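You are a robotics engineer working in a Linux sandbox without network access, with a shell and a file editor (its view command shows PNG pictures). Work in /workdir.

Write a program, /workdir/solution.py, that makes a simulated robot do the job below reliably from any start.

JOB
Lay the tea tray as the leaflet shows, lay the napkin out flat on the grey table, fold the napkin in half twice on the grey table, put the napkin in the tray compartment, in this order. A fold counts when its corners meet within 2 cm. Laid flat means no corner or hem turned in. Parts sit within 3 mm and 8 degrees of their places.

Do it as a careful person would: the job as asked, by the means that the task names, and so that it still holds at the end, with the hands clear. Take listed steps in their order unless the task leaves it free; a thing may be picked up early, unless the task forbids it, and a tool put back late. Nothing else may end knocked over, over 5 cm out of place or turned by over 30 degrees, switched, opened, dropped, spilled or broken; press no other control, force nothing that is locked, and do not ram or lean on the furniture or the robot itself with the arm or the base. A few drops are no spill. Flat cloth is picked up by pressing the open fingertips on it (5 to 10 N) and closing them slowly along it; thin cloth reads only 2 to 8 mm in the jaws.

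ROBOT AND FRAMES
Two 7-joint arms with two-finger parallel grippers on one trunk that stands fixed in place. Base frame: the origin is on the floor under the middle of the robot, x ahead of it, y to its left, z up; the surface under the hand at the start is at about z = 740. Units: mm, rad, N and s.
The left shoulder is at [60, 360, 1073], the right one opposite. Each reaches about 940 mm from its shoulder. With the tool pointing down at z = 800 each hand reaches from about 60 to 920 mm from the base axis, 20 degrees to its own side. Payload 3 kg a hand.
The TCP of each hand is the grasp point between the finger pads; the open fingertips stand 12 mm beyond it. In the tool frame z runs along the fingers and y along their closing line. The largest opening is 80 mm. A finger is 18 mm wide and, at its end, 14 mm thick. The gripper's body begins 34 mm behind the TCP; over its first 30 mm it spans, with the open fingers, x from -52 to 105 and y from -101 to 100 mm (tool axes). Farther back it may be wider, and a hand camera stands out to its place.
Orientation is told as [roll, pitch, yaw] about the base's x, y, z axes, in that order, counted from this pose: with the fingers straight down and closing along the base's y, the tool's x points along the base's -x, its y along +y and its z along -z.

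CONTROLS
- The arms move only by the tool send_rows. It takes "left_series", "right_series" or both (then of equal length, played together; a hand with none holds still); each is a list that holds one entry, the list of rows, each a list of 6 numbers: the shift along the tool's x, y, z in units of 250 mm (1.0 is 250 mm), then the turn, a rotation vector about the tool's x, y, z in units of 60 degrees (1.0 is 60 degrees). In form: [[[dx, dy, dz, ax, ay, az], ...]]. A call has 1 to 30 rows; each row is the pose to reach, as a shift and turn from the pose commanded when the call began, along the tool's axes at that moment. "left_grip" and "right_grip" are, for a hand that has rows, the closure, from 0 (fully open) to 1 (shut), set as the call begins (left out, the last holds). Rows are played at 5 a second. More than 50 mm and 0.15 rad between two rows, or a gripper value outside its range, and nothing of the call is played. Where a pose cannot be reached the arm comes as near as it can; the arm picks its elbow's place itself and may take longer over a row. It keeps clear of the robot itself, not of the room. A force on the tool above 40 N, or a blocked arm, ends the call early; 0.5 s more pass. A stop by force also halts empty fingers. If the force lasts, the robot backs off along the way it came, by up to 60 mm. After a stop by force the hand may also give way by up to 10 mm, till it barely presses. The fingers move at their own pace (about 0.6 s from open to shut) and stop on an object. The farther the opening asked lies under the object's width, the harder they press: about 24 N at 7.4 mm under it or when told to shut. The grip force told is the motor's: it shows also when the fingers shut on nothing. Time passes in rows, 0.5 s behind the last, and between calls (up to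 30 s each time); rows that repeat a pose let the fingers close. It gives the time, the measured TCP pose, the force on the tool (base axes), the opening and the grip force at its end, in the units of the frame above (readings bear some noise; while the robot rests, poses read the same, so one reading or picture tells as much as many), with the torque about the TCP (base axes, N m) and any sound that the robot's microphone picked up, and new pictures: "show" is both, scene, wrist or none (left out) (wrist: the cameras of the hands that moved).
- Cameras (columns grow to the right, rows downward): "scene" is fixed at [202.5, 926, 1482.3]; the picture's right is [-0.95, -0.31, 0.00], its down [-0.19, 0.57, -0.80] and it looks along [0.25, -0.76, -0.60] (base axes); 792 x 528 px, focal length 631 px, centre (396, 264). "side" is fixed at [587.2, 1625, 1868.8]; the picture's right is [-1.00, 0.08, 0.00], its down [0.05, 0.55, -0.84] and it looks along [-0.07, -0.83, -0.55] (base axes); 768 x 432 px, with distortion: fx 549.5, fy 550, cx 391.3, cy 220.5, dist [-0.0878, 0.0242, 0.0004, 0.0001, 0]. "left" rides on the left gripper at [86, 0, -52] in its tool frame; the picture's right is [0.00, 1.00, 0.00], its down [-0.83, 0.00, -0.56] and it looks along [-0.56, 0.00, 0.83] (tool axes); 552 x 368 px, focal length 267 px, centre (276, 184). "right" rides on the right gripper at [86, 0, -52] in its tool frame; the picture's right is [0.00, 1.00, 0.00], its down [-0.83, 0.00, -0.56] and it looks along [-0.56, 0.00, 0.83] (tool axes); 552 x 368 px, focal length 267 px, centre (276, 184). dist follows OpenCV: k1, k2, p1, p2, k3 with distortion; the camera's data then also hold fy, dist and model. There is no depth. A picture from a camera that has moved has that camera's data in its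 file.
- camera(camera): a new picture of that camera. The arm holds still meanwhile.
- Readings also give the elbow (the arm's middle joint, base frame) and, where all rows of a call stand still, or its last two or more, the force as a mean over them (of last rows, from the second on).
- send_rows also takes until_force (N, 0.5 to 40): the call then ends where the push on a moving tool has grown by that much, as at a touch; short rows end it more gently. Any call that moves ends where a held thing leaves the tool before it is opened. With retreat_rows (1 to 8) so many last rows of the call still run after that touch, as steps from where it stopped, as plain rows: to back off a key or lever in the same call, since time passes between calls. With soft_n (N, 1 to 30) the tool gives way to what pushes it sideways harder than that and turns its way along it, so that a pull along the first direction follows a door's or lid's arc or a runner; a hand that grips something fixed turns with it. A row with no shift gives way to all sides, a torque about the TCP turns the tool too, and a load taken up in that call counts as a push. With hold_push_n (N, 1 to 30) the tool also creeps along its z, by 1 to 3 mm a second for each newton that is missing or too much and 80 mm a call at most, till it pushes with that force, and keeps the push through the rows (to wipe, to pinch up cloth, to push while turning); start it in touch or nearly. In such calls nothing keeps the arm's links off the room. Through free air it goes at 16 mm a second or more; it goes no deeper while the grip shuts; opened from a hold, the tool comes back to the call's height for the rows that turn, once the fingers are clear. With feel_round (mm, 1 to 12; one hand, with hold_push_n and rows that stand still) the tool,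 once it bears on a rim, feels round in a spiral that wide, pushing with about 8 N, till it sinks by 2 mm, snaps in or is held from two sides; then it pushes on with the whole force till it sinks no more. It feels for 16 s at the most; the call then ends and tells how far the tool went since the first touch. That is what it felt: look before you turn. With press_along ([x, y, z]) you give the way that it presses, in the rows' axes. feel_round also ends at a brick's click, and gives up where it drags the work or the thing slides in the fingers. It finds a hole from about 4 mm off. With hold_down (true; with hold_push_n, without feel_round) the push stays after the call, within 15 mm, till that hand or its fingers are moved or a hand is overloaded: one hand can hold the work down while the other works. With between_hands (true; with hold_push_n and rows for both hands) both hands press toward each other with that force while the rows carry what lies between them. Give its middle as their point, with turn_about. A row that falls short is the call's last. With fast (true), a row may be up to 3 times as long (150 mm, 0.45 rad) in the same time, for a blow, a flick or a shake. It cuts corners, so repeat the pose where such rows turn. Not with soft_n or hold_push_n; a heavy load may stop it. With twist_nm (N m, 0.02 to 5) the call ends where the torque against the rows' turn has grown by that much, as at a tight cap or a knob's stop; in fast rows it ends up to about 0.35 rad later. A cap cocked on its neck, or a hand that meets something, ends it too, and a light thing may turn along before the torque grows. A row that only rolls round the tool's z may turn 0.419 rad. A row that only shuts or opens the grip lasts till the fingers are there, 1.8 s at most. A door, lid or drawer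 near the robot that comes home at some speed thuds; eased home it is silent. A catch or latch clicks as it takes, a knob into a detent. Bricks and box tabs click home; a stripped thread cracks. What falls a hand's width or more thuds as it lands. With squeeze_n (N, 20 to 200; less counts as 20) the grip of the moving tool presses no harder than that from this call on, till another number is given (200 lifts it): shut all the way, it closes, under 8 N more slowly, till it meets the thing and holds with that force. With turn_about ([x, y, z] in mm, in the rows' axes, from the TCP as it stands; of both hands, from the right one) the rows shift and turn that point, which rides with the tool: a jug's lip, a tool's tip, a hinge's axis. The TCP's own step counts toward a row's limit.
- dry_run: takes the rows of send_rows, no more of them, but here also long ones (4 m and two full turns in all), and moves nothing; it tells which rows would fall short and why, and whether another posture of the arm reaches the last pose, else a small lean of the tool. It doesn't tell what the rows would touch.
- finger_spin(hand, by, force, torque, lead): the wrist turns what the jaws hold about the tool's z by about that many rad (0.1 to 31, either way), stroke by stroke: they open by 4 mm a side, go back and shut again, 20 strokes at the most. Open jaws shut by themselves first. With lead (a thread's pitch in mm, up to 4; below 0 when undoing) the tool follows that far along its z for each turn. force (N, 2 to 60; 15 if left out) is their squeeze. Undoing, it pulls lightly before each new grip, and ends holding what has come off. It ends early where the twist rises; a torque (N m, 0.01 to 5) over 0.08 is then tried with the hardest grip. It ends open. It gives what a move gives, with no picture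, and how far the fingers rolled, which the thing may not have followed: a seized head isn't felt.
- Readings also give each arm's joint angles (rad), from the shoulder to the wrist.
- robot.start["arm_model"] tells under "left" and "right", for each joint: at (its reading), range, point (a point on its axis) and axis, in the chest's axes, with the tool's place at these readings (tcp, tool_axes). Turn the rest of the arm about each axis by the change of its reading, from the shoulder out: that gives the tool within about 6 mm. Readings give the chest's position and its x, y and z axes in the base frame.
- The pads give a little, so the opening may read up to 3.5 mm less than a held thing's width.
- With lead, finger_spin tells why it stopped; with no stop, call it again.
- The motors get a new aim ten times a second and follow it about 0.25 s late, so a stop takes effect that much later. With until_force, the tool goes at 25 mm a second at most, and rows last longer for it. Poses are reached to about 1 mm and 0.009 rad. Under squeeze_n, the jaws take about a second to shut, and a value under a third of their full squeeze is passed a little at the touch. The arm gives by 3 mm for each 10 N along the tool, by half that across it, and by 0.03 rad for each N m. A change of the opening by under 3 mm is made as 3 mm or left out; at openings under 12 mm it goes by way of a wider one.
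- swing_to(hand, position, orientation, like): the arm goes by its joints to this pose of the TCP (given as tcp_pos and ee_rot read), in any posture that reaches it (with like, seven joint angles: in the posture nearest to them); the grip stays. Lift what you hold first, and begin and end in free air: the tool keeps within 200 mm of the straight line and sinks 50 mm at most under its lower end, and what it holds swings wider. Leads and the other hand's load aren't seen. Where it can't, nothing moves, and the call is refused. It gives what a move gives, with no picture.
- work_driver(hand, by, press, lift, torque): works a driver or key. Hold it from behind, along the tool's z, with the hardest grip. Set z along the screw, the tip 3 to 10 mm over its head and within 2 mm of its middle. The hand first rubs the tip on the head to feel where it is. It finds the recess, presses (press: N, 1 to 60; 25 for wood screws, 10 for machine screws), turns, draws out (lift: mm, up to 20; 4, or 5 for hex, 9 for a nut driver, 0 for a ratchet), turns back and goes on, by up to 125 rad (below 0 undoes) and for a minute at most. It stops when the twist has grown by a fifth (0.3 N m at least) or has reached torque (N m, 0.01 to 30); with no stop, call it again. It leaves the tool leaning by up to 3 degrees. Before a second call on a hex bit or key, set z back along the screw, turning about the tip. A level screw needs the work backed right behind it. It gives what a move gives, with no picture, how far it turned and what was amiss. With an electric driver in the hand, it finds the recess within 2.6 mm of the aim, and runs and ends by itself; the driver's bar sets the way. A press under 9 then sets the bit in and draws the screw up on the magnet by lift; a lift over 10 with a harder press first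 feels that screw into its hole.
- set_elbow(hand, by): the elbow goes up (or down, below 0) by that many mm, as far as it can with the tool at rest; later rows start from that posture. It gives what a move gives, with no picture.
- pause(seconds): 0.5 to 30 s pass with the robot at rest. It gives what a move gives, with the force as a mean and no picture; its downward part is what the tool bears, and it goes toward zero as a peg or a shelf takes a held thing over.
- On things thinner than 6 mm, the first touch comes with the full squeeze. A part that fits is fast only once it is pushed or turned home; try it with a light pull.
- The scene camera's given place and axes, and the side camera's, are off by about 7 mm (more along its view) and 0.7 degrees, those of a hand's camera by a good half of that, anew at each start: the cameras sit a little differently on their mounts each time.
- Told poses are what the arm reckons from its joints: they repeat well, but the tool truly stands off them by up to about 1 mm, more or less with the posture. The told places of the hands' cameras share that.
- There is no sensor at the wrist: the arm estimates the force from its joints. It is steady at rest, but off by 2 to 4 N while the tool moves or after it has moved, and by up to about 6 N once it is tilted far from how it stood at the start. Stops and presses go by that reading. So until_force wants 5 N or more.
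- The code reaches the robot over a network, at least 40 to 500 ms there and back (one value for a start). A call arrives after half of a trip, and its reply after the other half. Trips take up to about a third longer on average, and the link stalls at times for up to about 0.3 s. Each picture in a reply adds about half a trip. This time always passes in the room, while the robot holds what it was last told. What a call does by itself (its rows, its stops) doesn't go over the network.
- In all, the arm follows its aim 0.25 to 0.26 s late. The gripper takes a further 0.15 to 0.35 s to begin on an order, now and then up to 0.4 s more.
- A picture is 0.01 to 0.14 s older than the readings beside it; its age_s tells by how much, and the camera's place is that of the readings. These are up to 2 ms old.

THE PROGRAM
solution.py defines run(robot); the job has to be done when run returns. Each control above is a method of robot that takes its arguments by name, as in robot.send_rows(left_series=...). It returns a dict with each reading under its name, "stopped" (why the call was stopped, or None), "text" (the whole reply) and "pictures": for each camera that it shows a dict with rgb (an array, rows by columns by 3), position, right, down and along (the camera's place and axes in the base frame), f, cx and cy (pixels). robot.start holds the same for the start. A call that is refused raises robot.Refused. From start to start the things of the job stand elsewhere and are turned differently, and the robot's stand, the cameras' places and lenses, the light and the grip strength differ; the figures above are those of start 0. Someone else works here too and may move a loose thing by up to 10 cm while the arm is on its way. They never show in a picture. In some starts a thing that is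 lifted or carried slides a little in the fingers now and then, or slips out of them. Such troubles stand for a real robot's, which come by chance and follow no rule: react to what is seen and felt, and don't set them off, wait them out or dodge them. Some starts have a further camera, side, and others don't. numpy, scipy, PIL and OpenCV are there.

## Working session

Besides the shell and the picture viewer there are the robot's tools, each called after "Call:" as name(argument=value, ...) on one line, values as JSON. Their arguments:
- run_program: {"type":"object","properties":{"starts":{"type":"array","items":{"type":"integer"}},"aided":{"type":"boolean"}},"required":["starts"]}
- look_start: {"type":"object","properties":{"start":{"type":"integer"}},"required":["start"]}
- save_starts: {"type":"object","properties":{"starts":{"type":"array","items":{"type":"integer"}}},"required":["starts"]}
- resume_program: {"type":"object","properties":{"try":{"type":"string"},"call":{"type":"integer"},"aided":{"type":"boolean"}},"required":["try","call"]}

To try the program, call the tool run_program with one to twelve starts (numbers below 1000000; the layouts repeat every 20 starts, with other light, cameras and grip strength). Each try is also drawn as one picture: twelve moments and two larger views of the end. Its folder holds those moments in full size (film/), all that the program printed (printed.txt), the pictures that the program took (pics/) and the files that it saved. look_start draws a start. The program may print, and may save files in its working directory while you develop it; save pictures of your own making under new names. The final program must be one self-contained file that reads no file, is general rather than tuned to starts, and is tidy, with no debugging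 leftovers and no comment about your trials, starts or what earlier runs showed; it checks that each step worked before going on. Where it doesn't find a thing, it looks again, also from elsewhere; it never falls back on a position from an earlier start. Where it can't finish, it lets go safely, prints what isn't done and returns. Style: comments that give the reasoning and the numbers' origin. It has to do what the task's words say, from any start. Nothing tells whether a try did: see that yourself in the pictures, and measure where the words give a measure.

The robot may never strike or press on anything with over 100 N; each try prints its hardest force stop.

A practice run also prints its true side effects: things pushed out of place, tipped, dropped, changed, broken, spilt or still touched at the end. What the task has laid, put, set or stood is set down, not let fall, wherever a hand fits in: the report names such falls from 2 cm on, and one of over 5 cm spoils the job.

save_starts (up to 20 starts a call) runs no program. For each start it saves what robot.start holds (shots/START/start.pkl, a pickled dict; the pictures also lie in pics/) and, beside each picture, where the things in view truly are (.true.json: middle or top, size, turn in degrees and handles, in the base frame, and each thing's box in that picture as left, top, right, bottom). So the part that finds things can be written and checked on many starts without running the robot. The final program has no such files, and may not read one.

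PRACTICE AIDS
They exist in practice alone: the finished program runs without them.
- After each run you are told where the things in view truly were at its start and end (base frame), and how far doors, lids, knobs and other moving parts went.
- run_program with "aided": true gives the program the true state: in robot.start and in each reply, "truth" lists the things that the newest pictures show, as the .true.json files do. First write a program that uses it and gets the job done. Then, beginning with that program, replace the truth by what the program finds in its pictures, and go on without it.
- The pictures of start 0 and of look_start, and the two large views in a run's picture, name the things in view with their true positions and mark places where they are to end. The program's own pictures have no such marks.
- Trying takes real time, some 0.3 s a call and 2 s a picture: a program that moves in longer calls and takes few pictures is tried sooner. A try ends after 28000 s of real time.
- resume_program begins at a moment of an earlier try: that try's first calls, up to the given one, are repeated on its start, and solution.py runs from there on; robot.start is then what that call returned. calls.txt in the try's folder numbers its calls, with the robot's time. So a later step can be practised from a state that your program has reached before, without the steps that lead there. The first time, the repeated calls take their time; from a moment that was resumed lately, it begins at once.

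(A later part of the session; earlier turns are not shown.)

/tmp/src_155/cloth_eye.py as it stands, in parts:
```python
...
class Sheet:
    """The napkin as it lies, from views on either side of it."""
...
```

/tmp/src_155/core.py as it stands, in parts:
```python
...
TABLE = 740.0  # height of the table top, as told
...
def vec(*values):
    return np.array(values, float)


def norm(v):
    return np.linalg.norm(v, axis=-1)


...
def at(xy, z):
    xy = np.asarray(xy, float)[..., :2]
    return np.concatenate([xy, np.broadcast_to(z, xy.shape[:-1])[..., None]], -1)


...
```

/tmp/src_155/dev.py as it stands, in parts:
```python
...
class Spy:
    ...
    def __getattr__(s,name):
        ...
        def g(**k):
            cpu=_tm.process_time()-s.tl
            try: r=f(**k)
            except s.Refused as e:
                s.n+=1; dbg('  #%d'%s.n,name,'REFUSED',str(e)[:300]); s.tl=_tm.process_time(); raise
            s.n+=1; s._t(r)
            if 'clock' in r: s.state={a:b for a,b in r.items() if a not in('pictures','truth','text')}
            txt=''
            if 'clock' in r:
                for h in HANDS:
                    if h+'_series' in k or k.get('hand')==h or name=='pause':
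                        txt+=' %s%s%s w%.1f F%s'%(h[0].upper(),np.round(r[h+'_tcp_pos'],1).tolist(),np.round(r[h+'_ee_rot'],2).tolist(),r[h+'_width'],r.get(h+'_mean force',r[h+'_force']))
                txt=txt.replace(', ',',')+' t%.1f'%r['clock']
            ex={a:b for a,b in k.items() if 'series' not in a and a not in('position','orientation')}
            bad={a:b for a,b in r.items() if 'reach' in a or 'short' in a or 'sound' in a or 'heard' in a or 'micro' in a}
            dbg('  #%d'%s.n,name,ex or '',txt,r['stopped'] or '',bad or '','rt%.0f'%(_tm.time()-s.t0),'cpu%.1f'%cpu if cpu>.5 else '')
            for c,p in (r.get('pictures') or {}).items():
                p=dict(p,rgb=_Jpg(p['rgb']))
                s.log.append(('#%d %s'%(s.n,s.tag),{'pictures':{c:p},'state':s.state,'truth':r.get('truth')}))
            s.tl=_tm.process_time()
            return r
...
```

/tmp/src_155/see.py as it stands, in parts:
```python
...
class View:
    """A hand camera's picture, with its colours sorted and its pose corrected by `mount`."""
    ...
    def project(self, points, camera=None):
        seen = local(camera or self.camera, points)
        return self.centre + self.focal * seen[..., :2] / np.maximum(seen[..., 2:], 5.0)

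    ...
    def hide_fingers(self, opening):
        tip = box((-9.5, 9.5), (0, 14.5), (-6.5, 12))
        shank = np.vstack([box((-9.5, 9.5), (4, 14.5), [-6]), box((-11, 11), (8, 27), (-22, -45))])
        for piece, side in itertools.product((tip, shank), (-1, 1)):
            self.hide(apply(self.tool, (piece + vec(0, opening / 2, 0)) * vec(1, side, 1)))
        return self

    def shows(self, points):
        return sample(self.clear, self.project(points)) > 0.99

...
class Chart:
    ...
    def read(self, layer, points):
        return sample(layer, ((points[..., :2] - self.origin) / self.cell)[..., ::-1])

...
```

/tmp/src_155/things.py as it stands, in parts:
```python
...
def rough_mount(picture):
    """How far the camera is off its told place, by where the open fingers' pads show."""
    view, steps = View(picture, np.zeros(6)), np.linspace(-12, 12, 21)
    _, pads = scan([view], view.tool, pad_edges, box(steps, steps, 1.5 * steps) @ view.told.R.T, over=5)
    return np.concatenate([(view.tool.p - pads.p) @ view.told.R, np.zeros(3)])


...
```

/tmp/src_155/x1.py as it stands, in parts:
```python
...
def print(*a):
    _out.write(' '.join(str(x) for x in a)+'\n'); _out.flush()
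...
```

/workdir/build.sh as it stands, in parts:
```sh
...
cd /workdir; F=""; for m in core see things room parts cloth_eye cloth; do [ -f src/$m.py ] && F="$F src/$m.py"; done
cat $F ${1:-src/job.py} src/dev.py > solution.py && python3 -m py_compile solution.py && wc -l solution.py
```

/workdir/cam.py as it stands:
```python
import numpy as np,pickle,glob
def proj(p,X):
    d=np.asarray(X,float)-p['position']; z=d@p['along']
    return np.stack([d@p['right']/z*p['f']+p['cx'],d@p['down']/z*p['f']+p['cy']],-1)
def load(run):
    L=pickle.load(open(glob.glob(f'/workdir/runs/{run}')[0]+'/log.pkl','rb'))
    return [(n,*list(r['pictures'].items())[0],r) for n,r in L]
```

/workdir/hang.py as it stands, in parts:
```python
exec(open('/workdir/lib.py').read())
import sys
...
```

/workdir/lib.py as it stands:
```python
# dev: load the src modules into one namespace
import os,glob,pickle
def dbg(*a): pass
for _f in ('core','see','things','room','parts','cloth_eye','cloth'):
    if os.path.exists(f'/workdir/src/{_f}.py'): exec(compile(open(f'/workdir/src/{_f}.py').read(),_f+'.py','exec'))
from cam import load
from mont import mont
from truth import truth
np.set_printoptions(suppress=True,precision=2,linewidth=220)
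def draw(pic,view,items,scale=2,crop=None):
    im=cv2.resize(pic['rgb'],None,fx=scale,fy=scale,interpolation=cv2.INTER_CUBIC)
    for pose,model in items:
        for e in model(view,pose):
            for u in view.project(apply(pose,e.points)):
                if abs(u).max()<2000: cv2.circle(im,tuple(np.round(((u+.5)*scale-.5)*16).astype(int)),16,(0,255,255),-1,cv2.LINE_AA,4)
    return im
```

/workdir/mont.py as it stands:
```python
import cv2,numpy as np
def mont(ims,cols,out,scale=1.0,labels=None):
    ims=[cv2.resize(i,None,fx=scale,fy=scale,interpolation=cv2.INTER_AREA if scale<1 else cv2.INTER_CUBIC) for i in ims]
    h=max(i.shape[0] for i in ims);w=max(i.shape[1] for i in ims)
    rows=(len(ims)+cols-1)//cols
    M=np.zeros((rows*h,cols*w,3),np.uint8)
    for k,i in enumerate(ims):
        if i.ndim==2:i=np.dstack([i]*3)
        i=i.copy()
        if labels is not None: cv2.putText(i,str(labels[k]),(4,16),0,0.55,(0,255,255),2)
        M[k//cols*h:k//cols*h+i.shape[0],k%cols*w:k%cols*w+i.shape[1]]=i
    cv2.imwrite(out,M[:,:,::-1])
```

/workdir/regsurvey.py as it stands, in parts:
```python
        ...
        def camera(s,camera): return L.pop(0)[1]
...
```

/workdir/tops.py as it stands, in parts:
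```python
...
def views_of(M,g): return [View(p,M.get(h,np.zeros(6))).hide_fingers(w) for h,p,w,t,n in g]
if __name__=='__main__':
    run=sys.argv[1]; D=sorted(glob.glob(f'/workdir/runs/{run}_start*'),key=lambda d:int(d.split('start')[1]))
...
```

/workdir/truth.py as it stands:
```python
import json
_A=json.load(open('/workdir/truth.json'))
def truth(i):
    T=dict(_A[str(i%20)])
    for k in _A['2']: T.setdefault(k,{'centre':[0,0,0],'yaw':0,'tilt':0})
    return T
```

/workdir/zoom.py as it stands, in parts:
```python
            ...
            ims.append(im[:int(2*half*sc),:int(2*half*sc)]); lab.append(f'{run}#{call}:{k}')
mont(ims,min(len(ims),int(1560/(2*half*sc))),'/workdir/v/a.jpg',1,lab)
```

Call:
run_program(starts=[100,104,109,113,115])

```text
start 100: the program ran to its end; ended at 988 s after 573 calls; force stops 0; side effects: none; picture: runs/155_start100/film.png
truly, at the start (base frame, mm): tea tray middle [492.0, -178.0, 752.0], turned -89.0 degrees; clay teapot middle [611.0, 402.0, 779.0], turned -172.0 degrees; tea infuser middle [497.0, 480.0, 773.0], turned -85.0 degrees; teapot lid middle [504.0, 396.0, 763.0], turned -85.0 degrees; cup saucer middle [372.0, 362.0, 754.0], turned -96.0 degrees; tea cup middle [591.0, 510.0, 769.0], turned 16.0 degrees; napkin middle [588.0, 84.0, 757.0], its own corners [[500.0, 81.0, 741.0], [551.0, 176.0, 741.0], [639.0, 157.0, 741.0], [620.0, -52.0, 741.0]], 27% lying open; grey table top [635.0, 58.0, 740.0], turned 90.0 degrees; tray compartment top [437.0, -179.0, 748.0], turned -89.0 degrees; leaflet middle [835.0, 147.0, 873.0], turned -86.0 degrees; white parts board middle [515.0, 439.0, 744.0], turned -85.0 degrees
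truly, at the end (base frame, mm): tea tray middle [492.0, -178.0, 752.0], turned -89.0 degrees; clay teapot middle [595.0, -133.0, 779.0], turned -90.0 degrees; tea infuser middle [595.0, -132.0, 795.0], turned -163.0 degrees; teapot lid middle [595.0, -131.0, 828.0], turned -175.0 degrees; cup saucer middle [598.0, -250.0, 756.0], turned -139.0 degrees; tea cup middle [599.0, -249.0, 776.0], turned -87.0 degrees; napkin middle [440.0, -169.0, 756.0], its own corners [[508.0, -85.0, 749.0], [514.0, -103.0, 751.0], [515.0, -97.0, 752.0], [517.0, -112.0, 749.0]], 23% lying open; grey table top [635.0, 58.0, 740.0], turned 90.0 degrees; tray compartment top [437.0, -179.0, 748.0], turned -89.0 degrees; white parts board middle [515.0, 439.0, 744.0], turned -85.0 degrees
truly, parts that move: pizza box left lid wing turns from 90 (shut) to 0 (open) degrees: 0 at the start, 0 to 0 on the way, 0 at the end; pizza box left back ear turns from 90 (shut) to 0 (open) degrees: 0 at the start, 0 to 0 on the way, 0 at the end; pizza box left front ear turns from 90 (shut) to 0 (open) degrees: 0 at the start, 0 to 0 on the way, 0 at the end

start 104: the program ran to its end; ended at 1027 s after 603 calls; force stops 0; side effects: none; picture: runs/155_start104/film.png
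truly, at the start (base frame, mm): tea tray middle [487.0, -267.0, 752.0], turned -155.0 degrees; clay teapot middle [574.0, 445.0, 779.0], turned -70.0 degrees; tea infuser middle [434.0, 510.0, 773.0], turned -89.0 degrees; teapot lid middle [435.0, 426.0, 763.0], turned -89.0 degrees; cup saucer middle [319.0, 388.0, 756.0], turned 29.0 degrees; tea cup middle [351.0, 514.0, 769.0], turned -89.0 degrees; napkin middle [508.0, 66.0, 761.0], its own corners [[414.0, 42.0, 741.0], [453.0, 141.0, 741.0], [524.0, 125.0, 743.0], [541.0, -47.0, 741.0]], 28% lying open; grey table top [585.0, 58.0, 740.0], turned 90.0 degrees; tray compartment top [464.0, -217.0, 748.0], turned -155.0 degrees; leaflet middle [809.0, 93.0, 873.0], turned -90.0 degrees; white parts board middle [449.0, 469.0, 744.0], turned -89.0 degrees
truly, at the end (base frame, mm): tea tray middle [487.0, -267.0, 752.0], turned -155.0 degrees; clay teapot middle [572.0, -343.0, 779.0], turned -155.0 degrees; tea infuser middle [573.0, -342.0, 795.0], turned 164.0 degrees; teapot lid middle [574.0, -342.0, 828.0], turned 152.0 degrees; cup saucer middle [467.0, -392.0, 756.0], turned -21.0 degrees; tea cup middle [468.0, -392.0, 776.0], turned 103.0 degrees; napkin middle [453.0, -221.0, 751.0], its own corners [[493.0, -121.0, 749.0], [490.0, -122.0, 751.0], [496.0, -121.0, 755.0], [494.0, -123.0, 749.0]], 25% lying open; grey table top [585.0, 58.0, 740.0], turned 90.0 degrees; tray compartment top [464.0, -217.0, 748.0], turned -155.0 degrees; white parts board middle [449.0, 469.0, 744.0], turned -89.0 degrees

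start 109: the program ran to its end; ended at 1231 s after 634 calls; force stops 0; side effects: none; picture: runs/155_start109/film.png
truly, at the start (base frame, mm): tea tray middle [555.0, -164.0, 752.0], turned -9.0 degrees; clay teapot middle [640.0, 440.0, 779.0], turned -161.0 degrees; tea infuser middle [505.0, 494.0, 773.0], turned -93.0 degrees; teapot lid middle [504.0, 364.0, 763.0], turned -95.0 degrees; cup saucer middle [394.0, 376.0, 756.0], turned -177.0 degrees; tea cup middle [344.0, 508.0, 761.0], turned 109.0 degrees; napkin middle [533.0, 80.0, 761.0], its own corners [[443.0, 61.0, 741.0], [469.0, 163.0, 741.0], [546.0, 149.0, 742.0], [555.0, -34.0, 749.0]], 26% lying open; grey table top [635.0, 58.0, 740.0], turned 90.0 degrees; tray compartment top [547.0, -218.0, 748.0], turned -9.0 degrees; white parts board middle [523.0, 405.0, 744.0], turned -95.0 degrees; leaflet middle [827.0, -10.0, 873.0], turned -92.0 degrees
truly, at the end (base frame, mm): tea tray middle [555.0, -164.0, 752.0], turned -9.0 degrees; clay teapot middle [531.0, -54.0, 779.0], turned -11.0 degrees; tea infuser middle [531.0, -54.0, 795.0], turned 137.0 degrees; teapot lid middle [530.0, -54.0, 828.0], turned -156.0 degrees; cup saucer middle [643.0, -73.0, 756.0], turned 53.0 degrees; tea cup middle [643.0, -73.0, 778.0], turned -57.0 degrees; napkin middle [558.0, -222.0, 754.0], its own corners [[508.0, -136.0, 750.0], [500.0, -137.0, 752.0], [496.0, -131.0, 753.0], [503.0, -133.0, 749.0]], 23% lying open; grey table top [635.0, 58.0, 740.0], turned 90.0 degrees; tray compartment top [547.0, -218.0, 748.0], turned -9.0 degrees; white parts board middle [523.0, 406.0, 744.0], turned -95.0 degrees
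truly, parts that move: pizza box left lid wing turns from 90 (shut) to 0 (open) degrees: 0 at the start, 0 to 0 on the way, 0 at the end; pizza box left back ear turns from 90 (shut) to 0 (open) degrees: 0 at the start, 0 to 0 on the way, 0 at the end; pizza box left front ear turns from 90 (shut) to 0 (open) degrees: 0 at the start, 0 to 0 on the way, 0 at the end

start 113: the program ran to its end; ended at 1136 s after 677 calls; force stops 0; side effects: none; picture: runs/155_start113/film.png
truly, at the start (base frame, mm): tea tray middle [512.0, -479.0, 752.0], turned 5.0 degrees; clay teapot middle [593.0, 273.0, 776.0], turned 35.0 degrees; tea infuser middle [342.0, 188.0, 773.0], turned 162.0 degrees; teapot lid middle [436.0, 341.0, 761.0], turned -153.0 degrees; cup saucer middle [319.0, 268.0, 756.0], turned -97.0 degrees; tea cup middle [321.0, 371.0, 763.0], turned -172.0 degrees; napkin middle [526.0, -53.0, 757.0], its own corners [[439.0, -66.0, 741.0], [486.0, 32.0, 741.0], [578.0, 22.0, 747.0], [536.0, -169.0, 741.0]], 26% lying open; grey table top [585.0, -92.0, 740.0], turned 90.0 degrees; tray compartment top [516.0, -534.0, 748.0], turned 5.0 degrees; leaflet middle [770.0, -33.0, 873.0], turned -93.0 degrees; white parts board middle [435.0, 242.0, 744.0], turned -95.0 degrees
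truly, at the end (base frame, mm): tea tray middle [512.0, -479.0, 752.0], turned 5.0 degrees; clay teapot middle [462.0, -377.0, 779.0], turned 4.0 degrees; tea infuser middle [462.0, -377.0, 795.0], turned 99.0 degrees; teapot lid middle [461.0, -376.0, 828.0], turned 150.0 degrees; cup saucer middle [577.0, -369.0, 756.0], turned -168.0 degrees; tea cup middle [577.0, -368.0, 776.0], turned -91.0 degrees; napkin middle [521.0, -533.0, 752.0], its own corners [[437.0, -461.0, 749.0], [438.0, -467.0, 750.0], [442.0, -470.0, 758.0], [440.0, -460.0, 749.0]], 25% lying open; grey table top [585.0, -92.0, 740.0], turned 90.0 degrees; tray compartment top [516.0, -534.0, 748.0], turned 5.0 degrees; white parts board middle [435.0, 242.0, 744.0], turned -95.0 degrees; leaflet middle [770.0, -33.0, 873.0], turned -93.0 degrees; pizza box left front ear middle [634.0, -206.0, 1521.0], turned to 0.0 degrees (shut 90.0, open 0.0)
truly, parts that move: pizza box left front ear turns from 90 (shut) to 0 (open) degrees: 0 at the start, 0 to 0 on the way, 0 at the end; pizza box left side turns from 90 (shut) to 0 (open) degrees: 0 at the start, 0 to 0 on the way, 0 at the end; pizza box left lid wing turns from 90 (shut) to 0 (open) degrees: 0 at the start, 0 to 0 on the way, 0 at the end; pizza box front wall turns from 90 (shut) to 0 (open) degrees: -0 at the start, -0 to -0 on the way, -0 at the end; pizza box lid flap turns from 90 (shut) to 0 (open) degrees: 0 at the start, 0 to 0 on the way, 0 at the end

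start 115: the program ran to its end; ended at 1157 s after 706 calls; force stops 3, the hardest at 40 N; side effects: none; picture: runs/155_start115/film.png
truly, at the start (base frame, mm): tea tray middle [543.0, -220.0, 752.0], turned 27.0 degrees; clay teapot middle [643.0, 421.0, 779.0], turned 1.0 degrees; tea infuser middle [507.0, 497.0, 773.0], turned -95.0 degrees; teapot lid middle [518.0, 344.0, 761.0], turned 13.0 degrees; cup saucer middle [430.0, 351.0, 756.0], turned 11.0 degrees; tea cup middle [414.0, 512.0, 769.0], turned -65.0 degrees; napkin middle [566.0, 38.0, 761.0], its own corners [[479.0, 19.0, 741.0], [519.0, 121.0, 741.0], [591.0, 110.0, 741.0], [595.0, -98.0, 766.0]], 28% lying open; grey table top [635.0, 58.0, 740.0], turned 90.0 degrees; tray compartment top [567.0, -269.0, 748.0], turned 27.0 degrees; white parts board middle [525.0, 446.0, 744.0], turned -80.0 degrees; leaflet middle [855.0, 0.0, 873.0], turned -94.0 degrees
truly, at the end (base frame, mm): tea tray middle [543.0, -220.0, 752.0], turned 27.0 degrees; clay teapot middle [459.0, -145.0, 779.0], turned 26.0 degrees; tea infuser middle [460.0, -144.0, 795.0], turned -162.0 degrees; teapot lid middle [460.0, -144.0, 828.0], turned -9.0 degrees; cup saucer middle [563.0, -92.0, 756.0], turned -141.0 degrees; tea cup middle [564.0, -92.0, 776.0], turned -140.0 degrees; napkin middle [569.0, -269.0, 752.0], its own corners [[463.0, -237.0, 749.0], [464.0, -242.0, 749.0], [465.0, -245.0, 751.0], [469.0, -236.0, 753.0]], 25% lying open; grey table top [635.0, 58.0, 740.0], turned 90.0 degrees; tray compartment top [567.0, -269.0, 748.0], turned 27.0 degrees; white parts board middle [526.0, 444.0, 744.0], turned -80.0 degrees
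truly, parts that move: pizza box left lid wing turns from 90 (shut) to 0 (open) degrees: 0 at the start, 0 to 0 on the way, 0 at the end; pizza box left back ear turns from 90 (shut) to 0 (open) degrees: 0 at the start, 0 to 0 on the way, 0 at the end; pizza box left front ear turns from 90 (shut) to 0 (open) degrees: 0 at the start, 0 to 0 on the way, 0 at the end
```

```bash
cd /workdir; cp solution.py /tmp/clean_155.py; for s in 100 104 109 113 115; do echo "== $s: $(cat runs/155_start$s/printed.txt)"; ls runs/155_start$s/pics | wc -l; done; ls runs/155_start100/pics | tail -30 | tr '\n' ' '; ls runs/155_start100/film | tr '\n' ' '
```

```text
== 100: 
356
== 104: 
396
== 109: 
408
== 113: 
380
== 115: 
414
573_right.json 573_right.png 575_left.json 575_left.png 576_right.json 576_right.png 588_left.json 588_left.png 589_right.json 589_right.png 591_left.json 591_left.png 592_right.json 592_right.png 612_right.json 612_right.png 614_right.json 614_right.png 616_left.json 616_left.png 617_right.json 617_right.png 619_right.json 619_right.png 621_right.json 621_right.png 623_right.json 623_right.png 625_right.json 625_right.png 00_0s.png 01_54s.png 02_79s.png 03_121s.png 04_178s.png 05_246s.png 06_308s.png 07_429s.png 08_587s.png 09_761s.png 10_848s.png 11_988s.png 
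```

View /workdir/runs/155_start109/film.png

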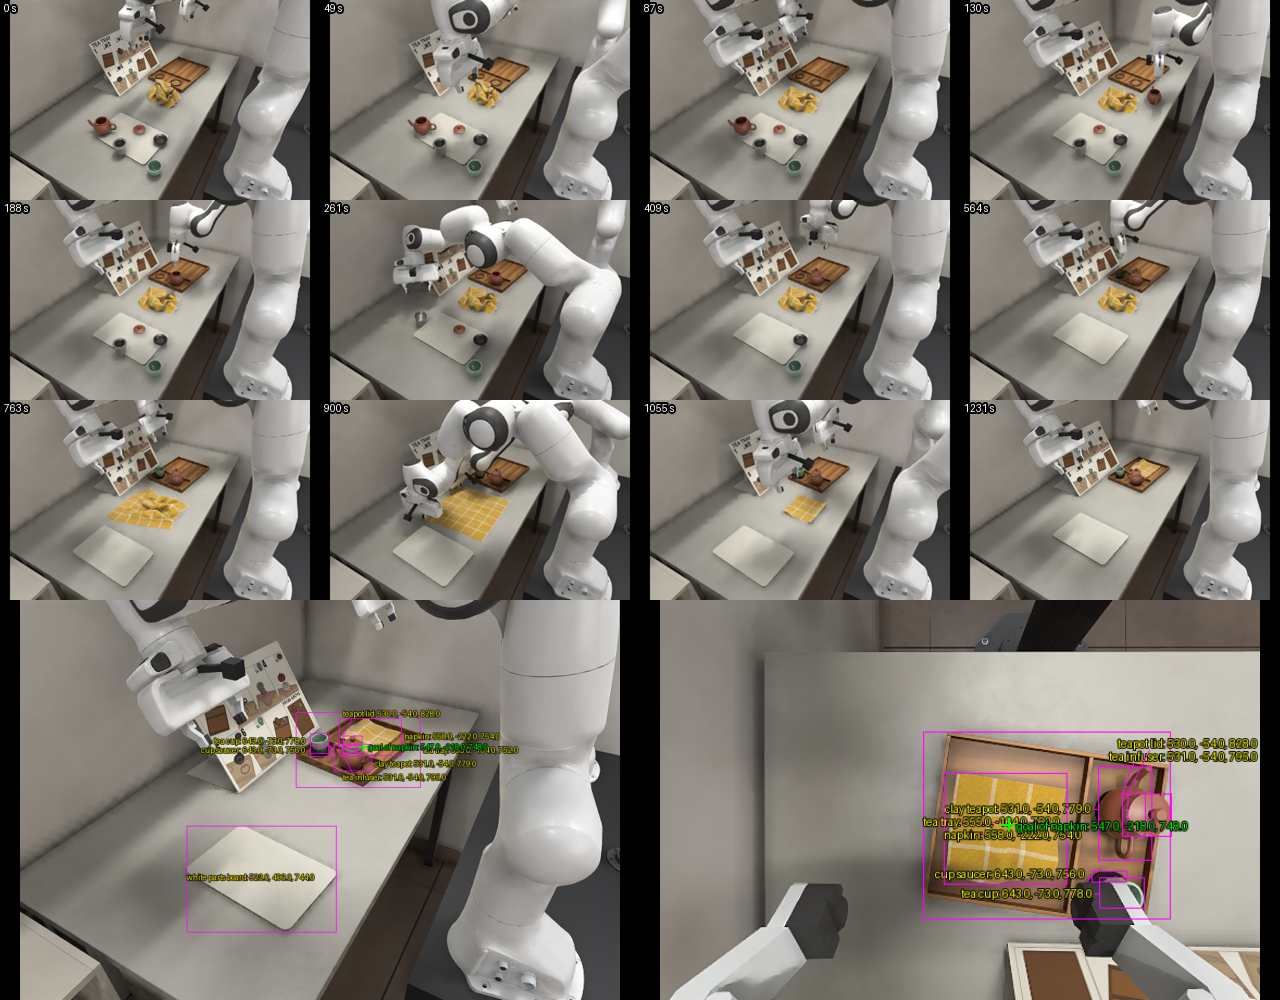

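```bash
cd /workdir && cat runs/155_start100/pics/592_right.json | tr -d ' \n' | cut -c1-500; echo; cat > ctop.py <<'E'
# ctop.py RUN starts : the last looks of clean runs, laid on the table, and the stowed napkin
exec(open('/workdir/lib.py').read())
import sys,json
from multiprocessing import Pool
run=sys.argv[1]; N=int(os.environ.get('N',5)); S=int(os.environ.get('S',250)); OFF=int(os.environ.get('OFF',0))
def P(f):
    d=json.load(open(f[:-3]+'json')); d['rgb']=cv2.imread(f)[...,::-1].copy(); return d
def groups(st):
    F=sorted(glob.glob(f'/workdir/runs/{run}_start{st}/pics/*_[lr]*.png'),key=lambda f:int(os.path.basename(f).split('_')[0]))
    K=[(int(os.path.basename(f).split('_')[0]),f.split('_')[-1][:-4]) for f in F]
    G=[i for i in range(len(F)-3) if [(k-K[i][0],h) for k,h in K[i:i+4]]==[(0,'left'),(1,'right'),(3,'left'),(4,'right')]]
    m={h:rough_mount(P(F[G[0]+j])) for j,h in enumerate(HANDS)}
    return F,K,G,m
def sheet(F,K,i,m):
    V=[View(P(F[j]),m[K[j][1]]).hide_fingers(80) for j in range(i,i+4)]
    mid=np.mean([v.camera.p+v.camera.R[:,2]*(TABLE-v.camera.p[2])/v.camera.R[2,2] for v in V[2:]],0)[:2]-vec(45,0)
    return Sheet(V,mid),V
def one(st):
    F,K,G,m=groups(st); T=[]; o=st
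    for i in G[-N-OFF:len(G)-OFF]:
        try: s,V=sheet(F,K,i,m)
        except Failed: T.append(np.zeros((S,S,3),np.uint8)); continue
        h=200 if s.size.max()>230 else 125; g=np.linspace(h,-h,S); pts=at(s.middle+np.stack(np.meshgrid(g,g,indexing='ij'),-1),TABLE+1)
        j=min(range(4),key=lambda j:norm(V[j].camera.p[:2]-s.middle)+1000*(1-V[j].shows(pts).mean())); u=V[j].project(pts).astype(np.float32)
        im=cv2.remap(cv2.imread(F[i+j]),u[...,0],u[...,1],cv2.INTER_CUBIC); cv2.putText(im,'%s #%d'%(st,K[i][0]),(2,12),0,.45,(0,0,255),1); T.append(im); o+=' %s'%s.size.round().astype(int)
    im=cv2.imread(f'/workdir/runs/{run}_start{st}/film.png')[600:,760:1260]; T.append(cv2.resize(cv2.imread(F[min(G[-1]+4,len(F)-1)])[:,92:460],(S,S),interpolation=cv2.INTER_AREA))
    return np.hstack(T),o
if __name__=='__main__':
    with Pool(2) as p: R=p.map(one,sys.argv[2:])
    print('\n'.join(r[1] for r in R)); cv2.imwrite('/workdir/v/a.jpg',np.vstack([r[0] for r in R]))
E
python3 ctop.py 155 100 104 109 113 115
```

```text
{"position":[559.3,-48.6,1109.6],"right":[0.0024,1.0,0.0029],"down":[0.9949,-0.0026,0.1007],"along":[0.1007,0.0026,-0.9949],"f":267.0,"cx":276.0,"cy":184.0,"age_s":0.043}

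100 [327 331] [167 328] [167 172] [168 171] [165 175]
104 [327 332] [329 331] [166 334] [161 165] [162 164]
109 [323 325] [164 330] [165 168] [165 168] [165 166]
113 [320 329] [167 326] [165 168] [165 169] [164 167]
115 [323 326] [162 330] [164 170] [164 166] [165 166]
```

View /workdir/v/a.jpg

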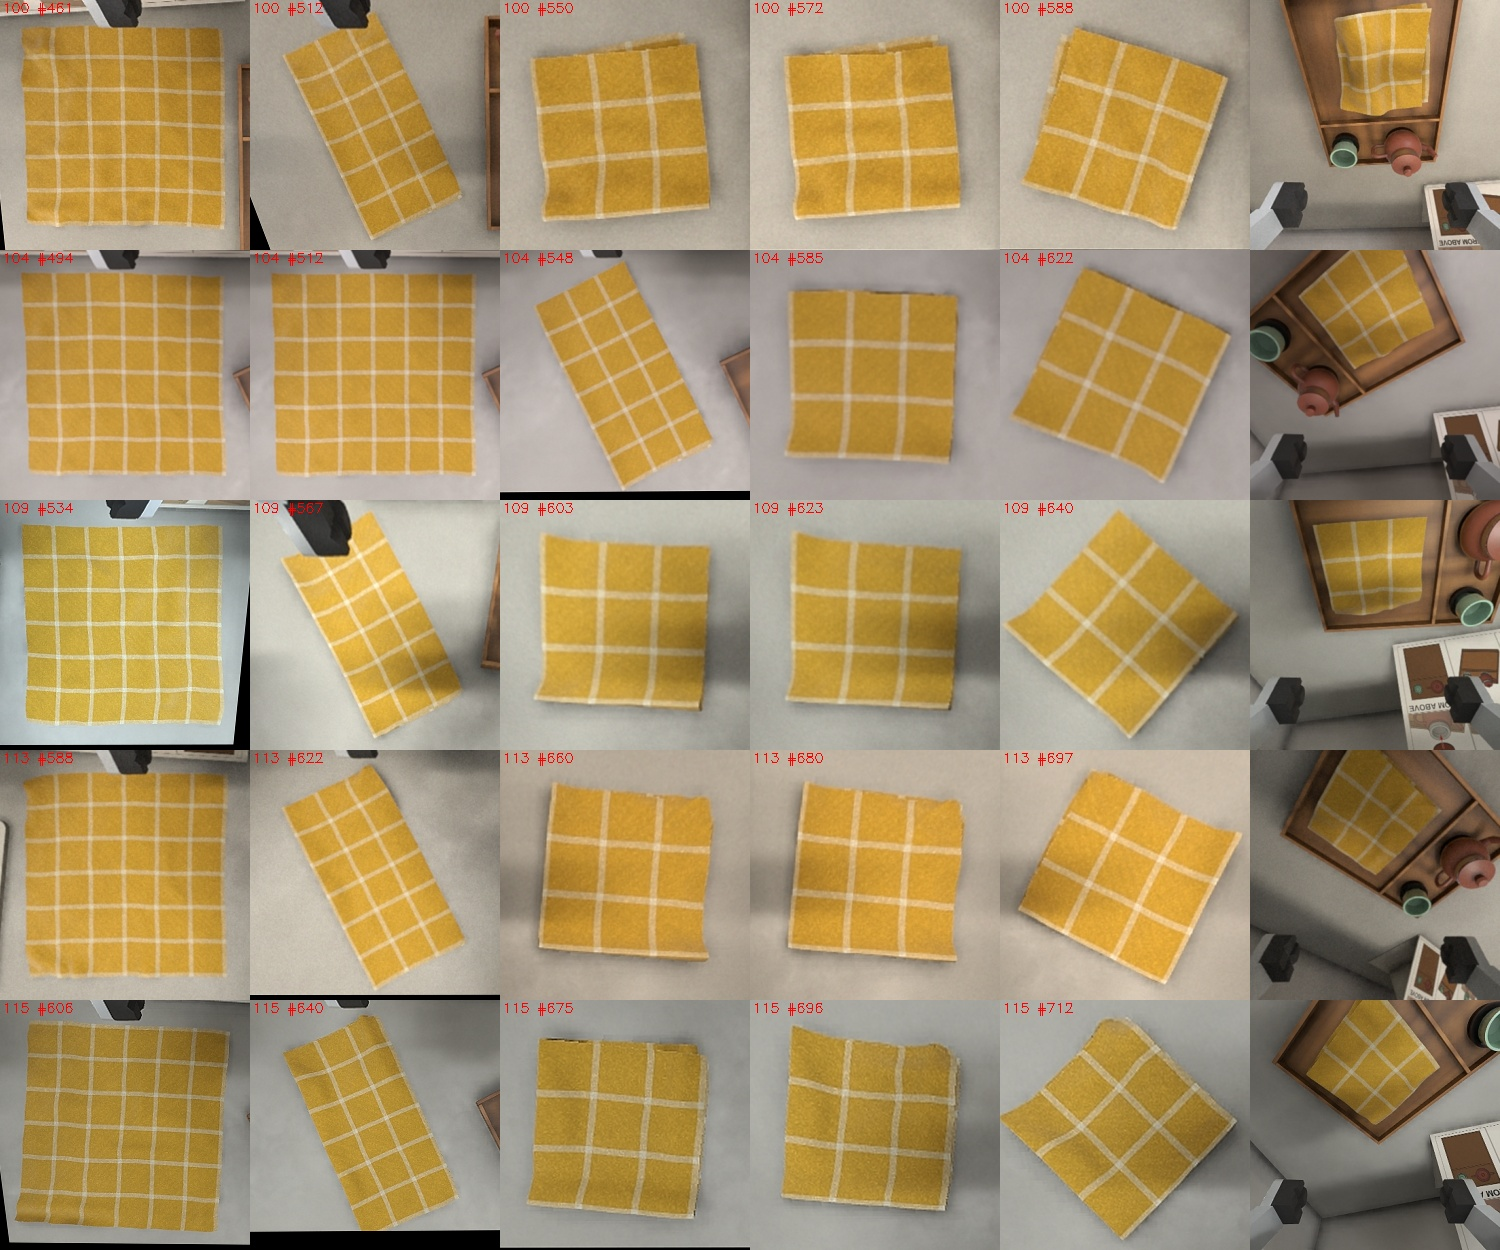

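```bash
cd /workdir && python3 - <<'E'
s=open('src/dev.py').read()
s=s.replace("            cpu=_tm.process_time()-s.tl\n","            cpu=_tm.process_time()-s.tl\n            if _tm.time()-s.t0>2580: raise RuntimeError('dev time cap')\n")
open('src/dev.py','w').write(s)
E
./build.sh; grep -h " rt" runs/151_start{72,73,75,80,81,86,87,89,91}/out.txt -c; for s in 72 73 75 80 81 86 87 89 91; do grep " rt" runs/151_start$s/out.txt | tail -1 | grep -o "rt[0-9]*"; done | tr '\n' ' '
```

```text
2295 solution.py
654
490
680
598
783
883
1224
587
1030
rt2349 rt1812 rt1857 rt2002 rt2501 rt2505 rt3513 rt1839 rt2887 
```

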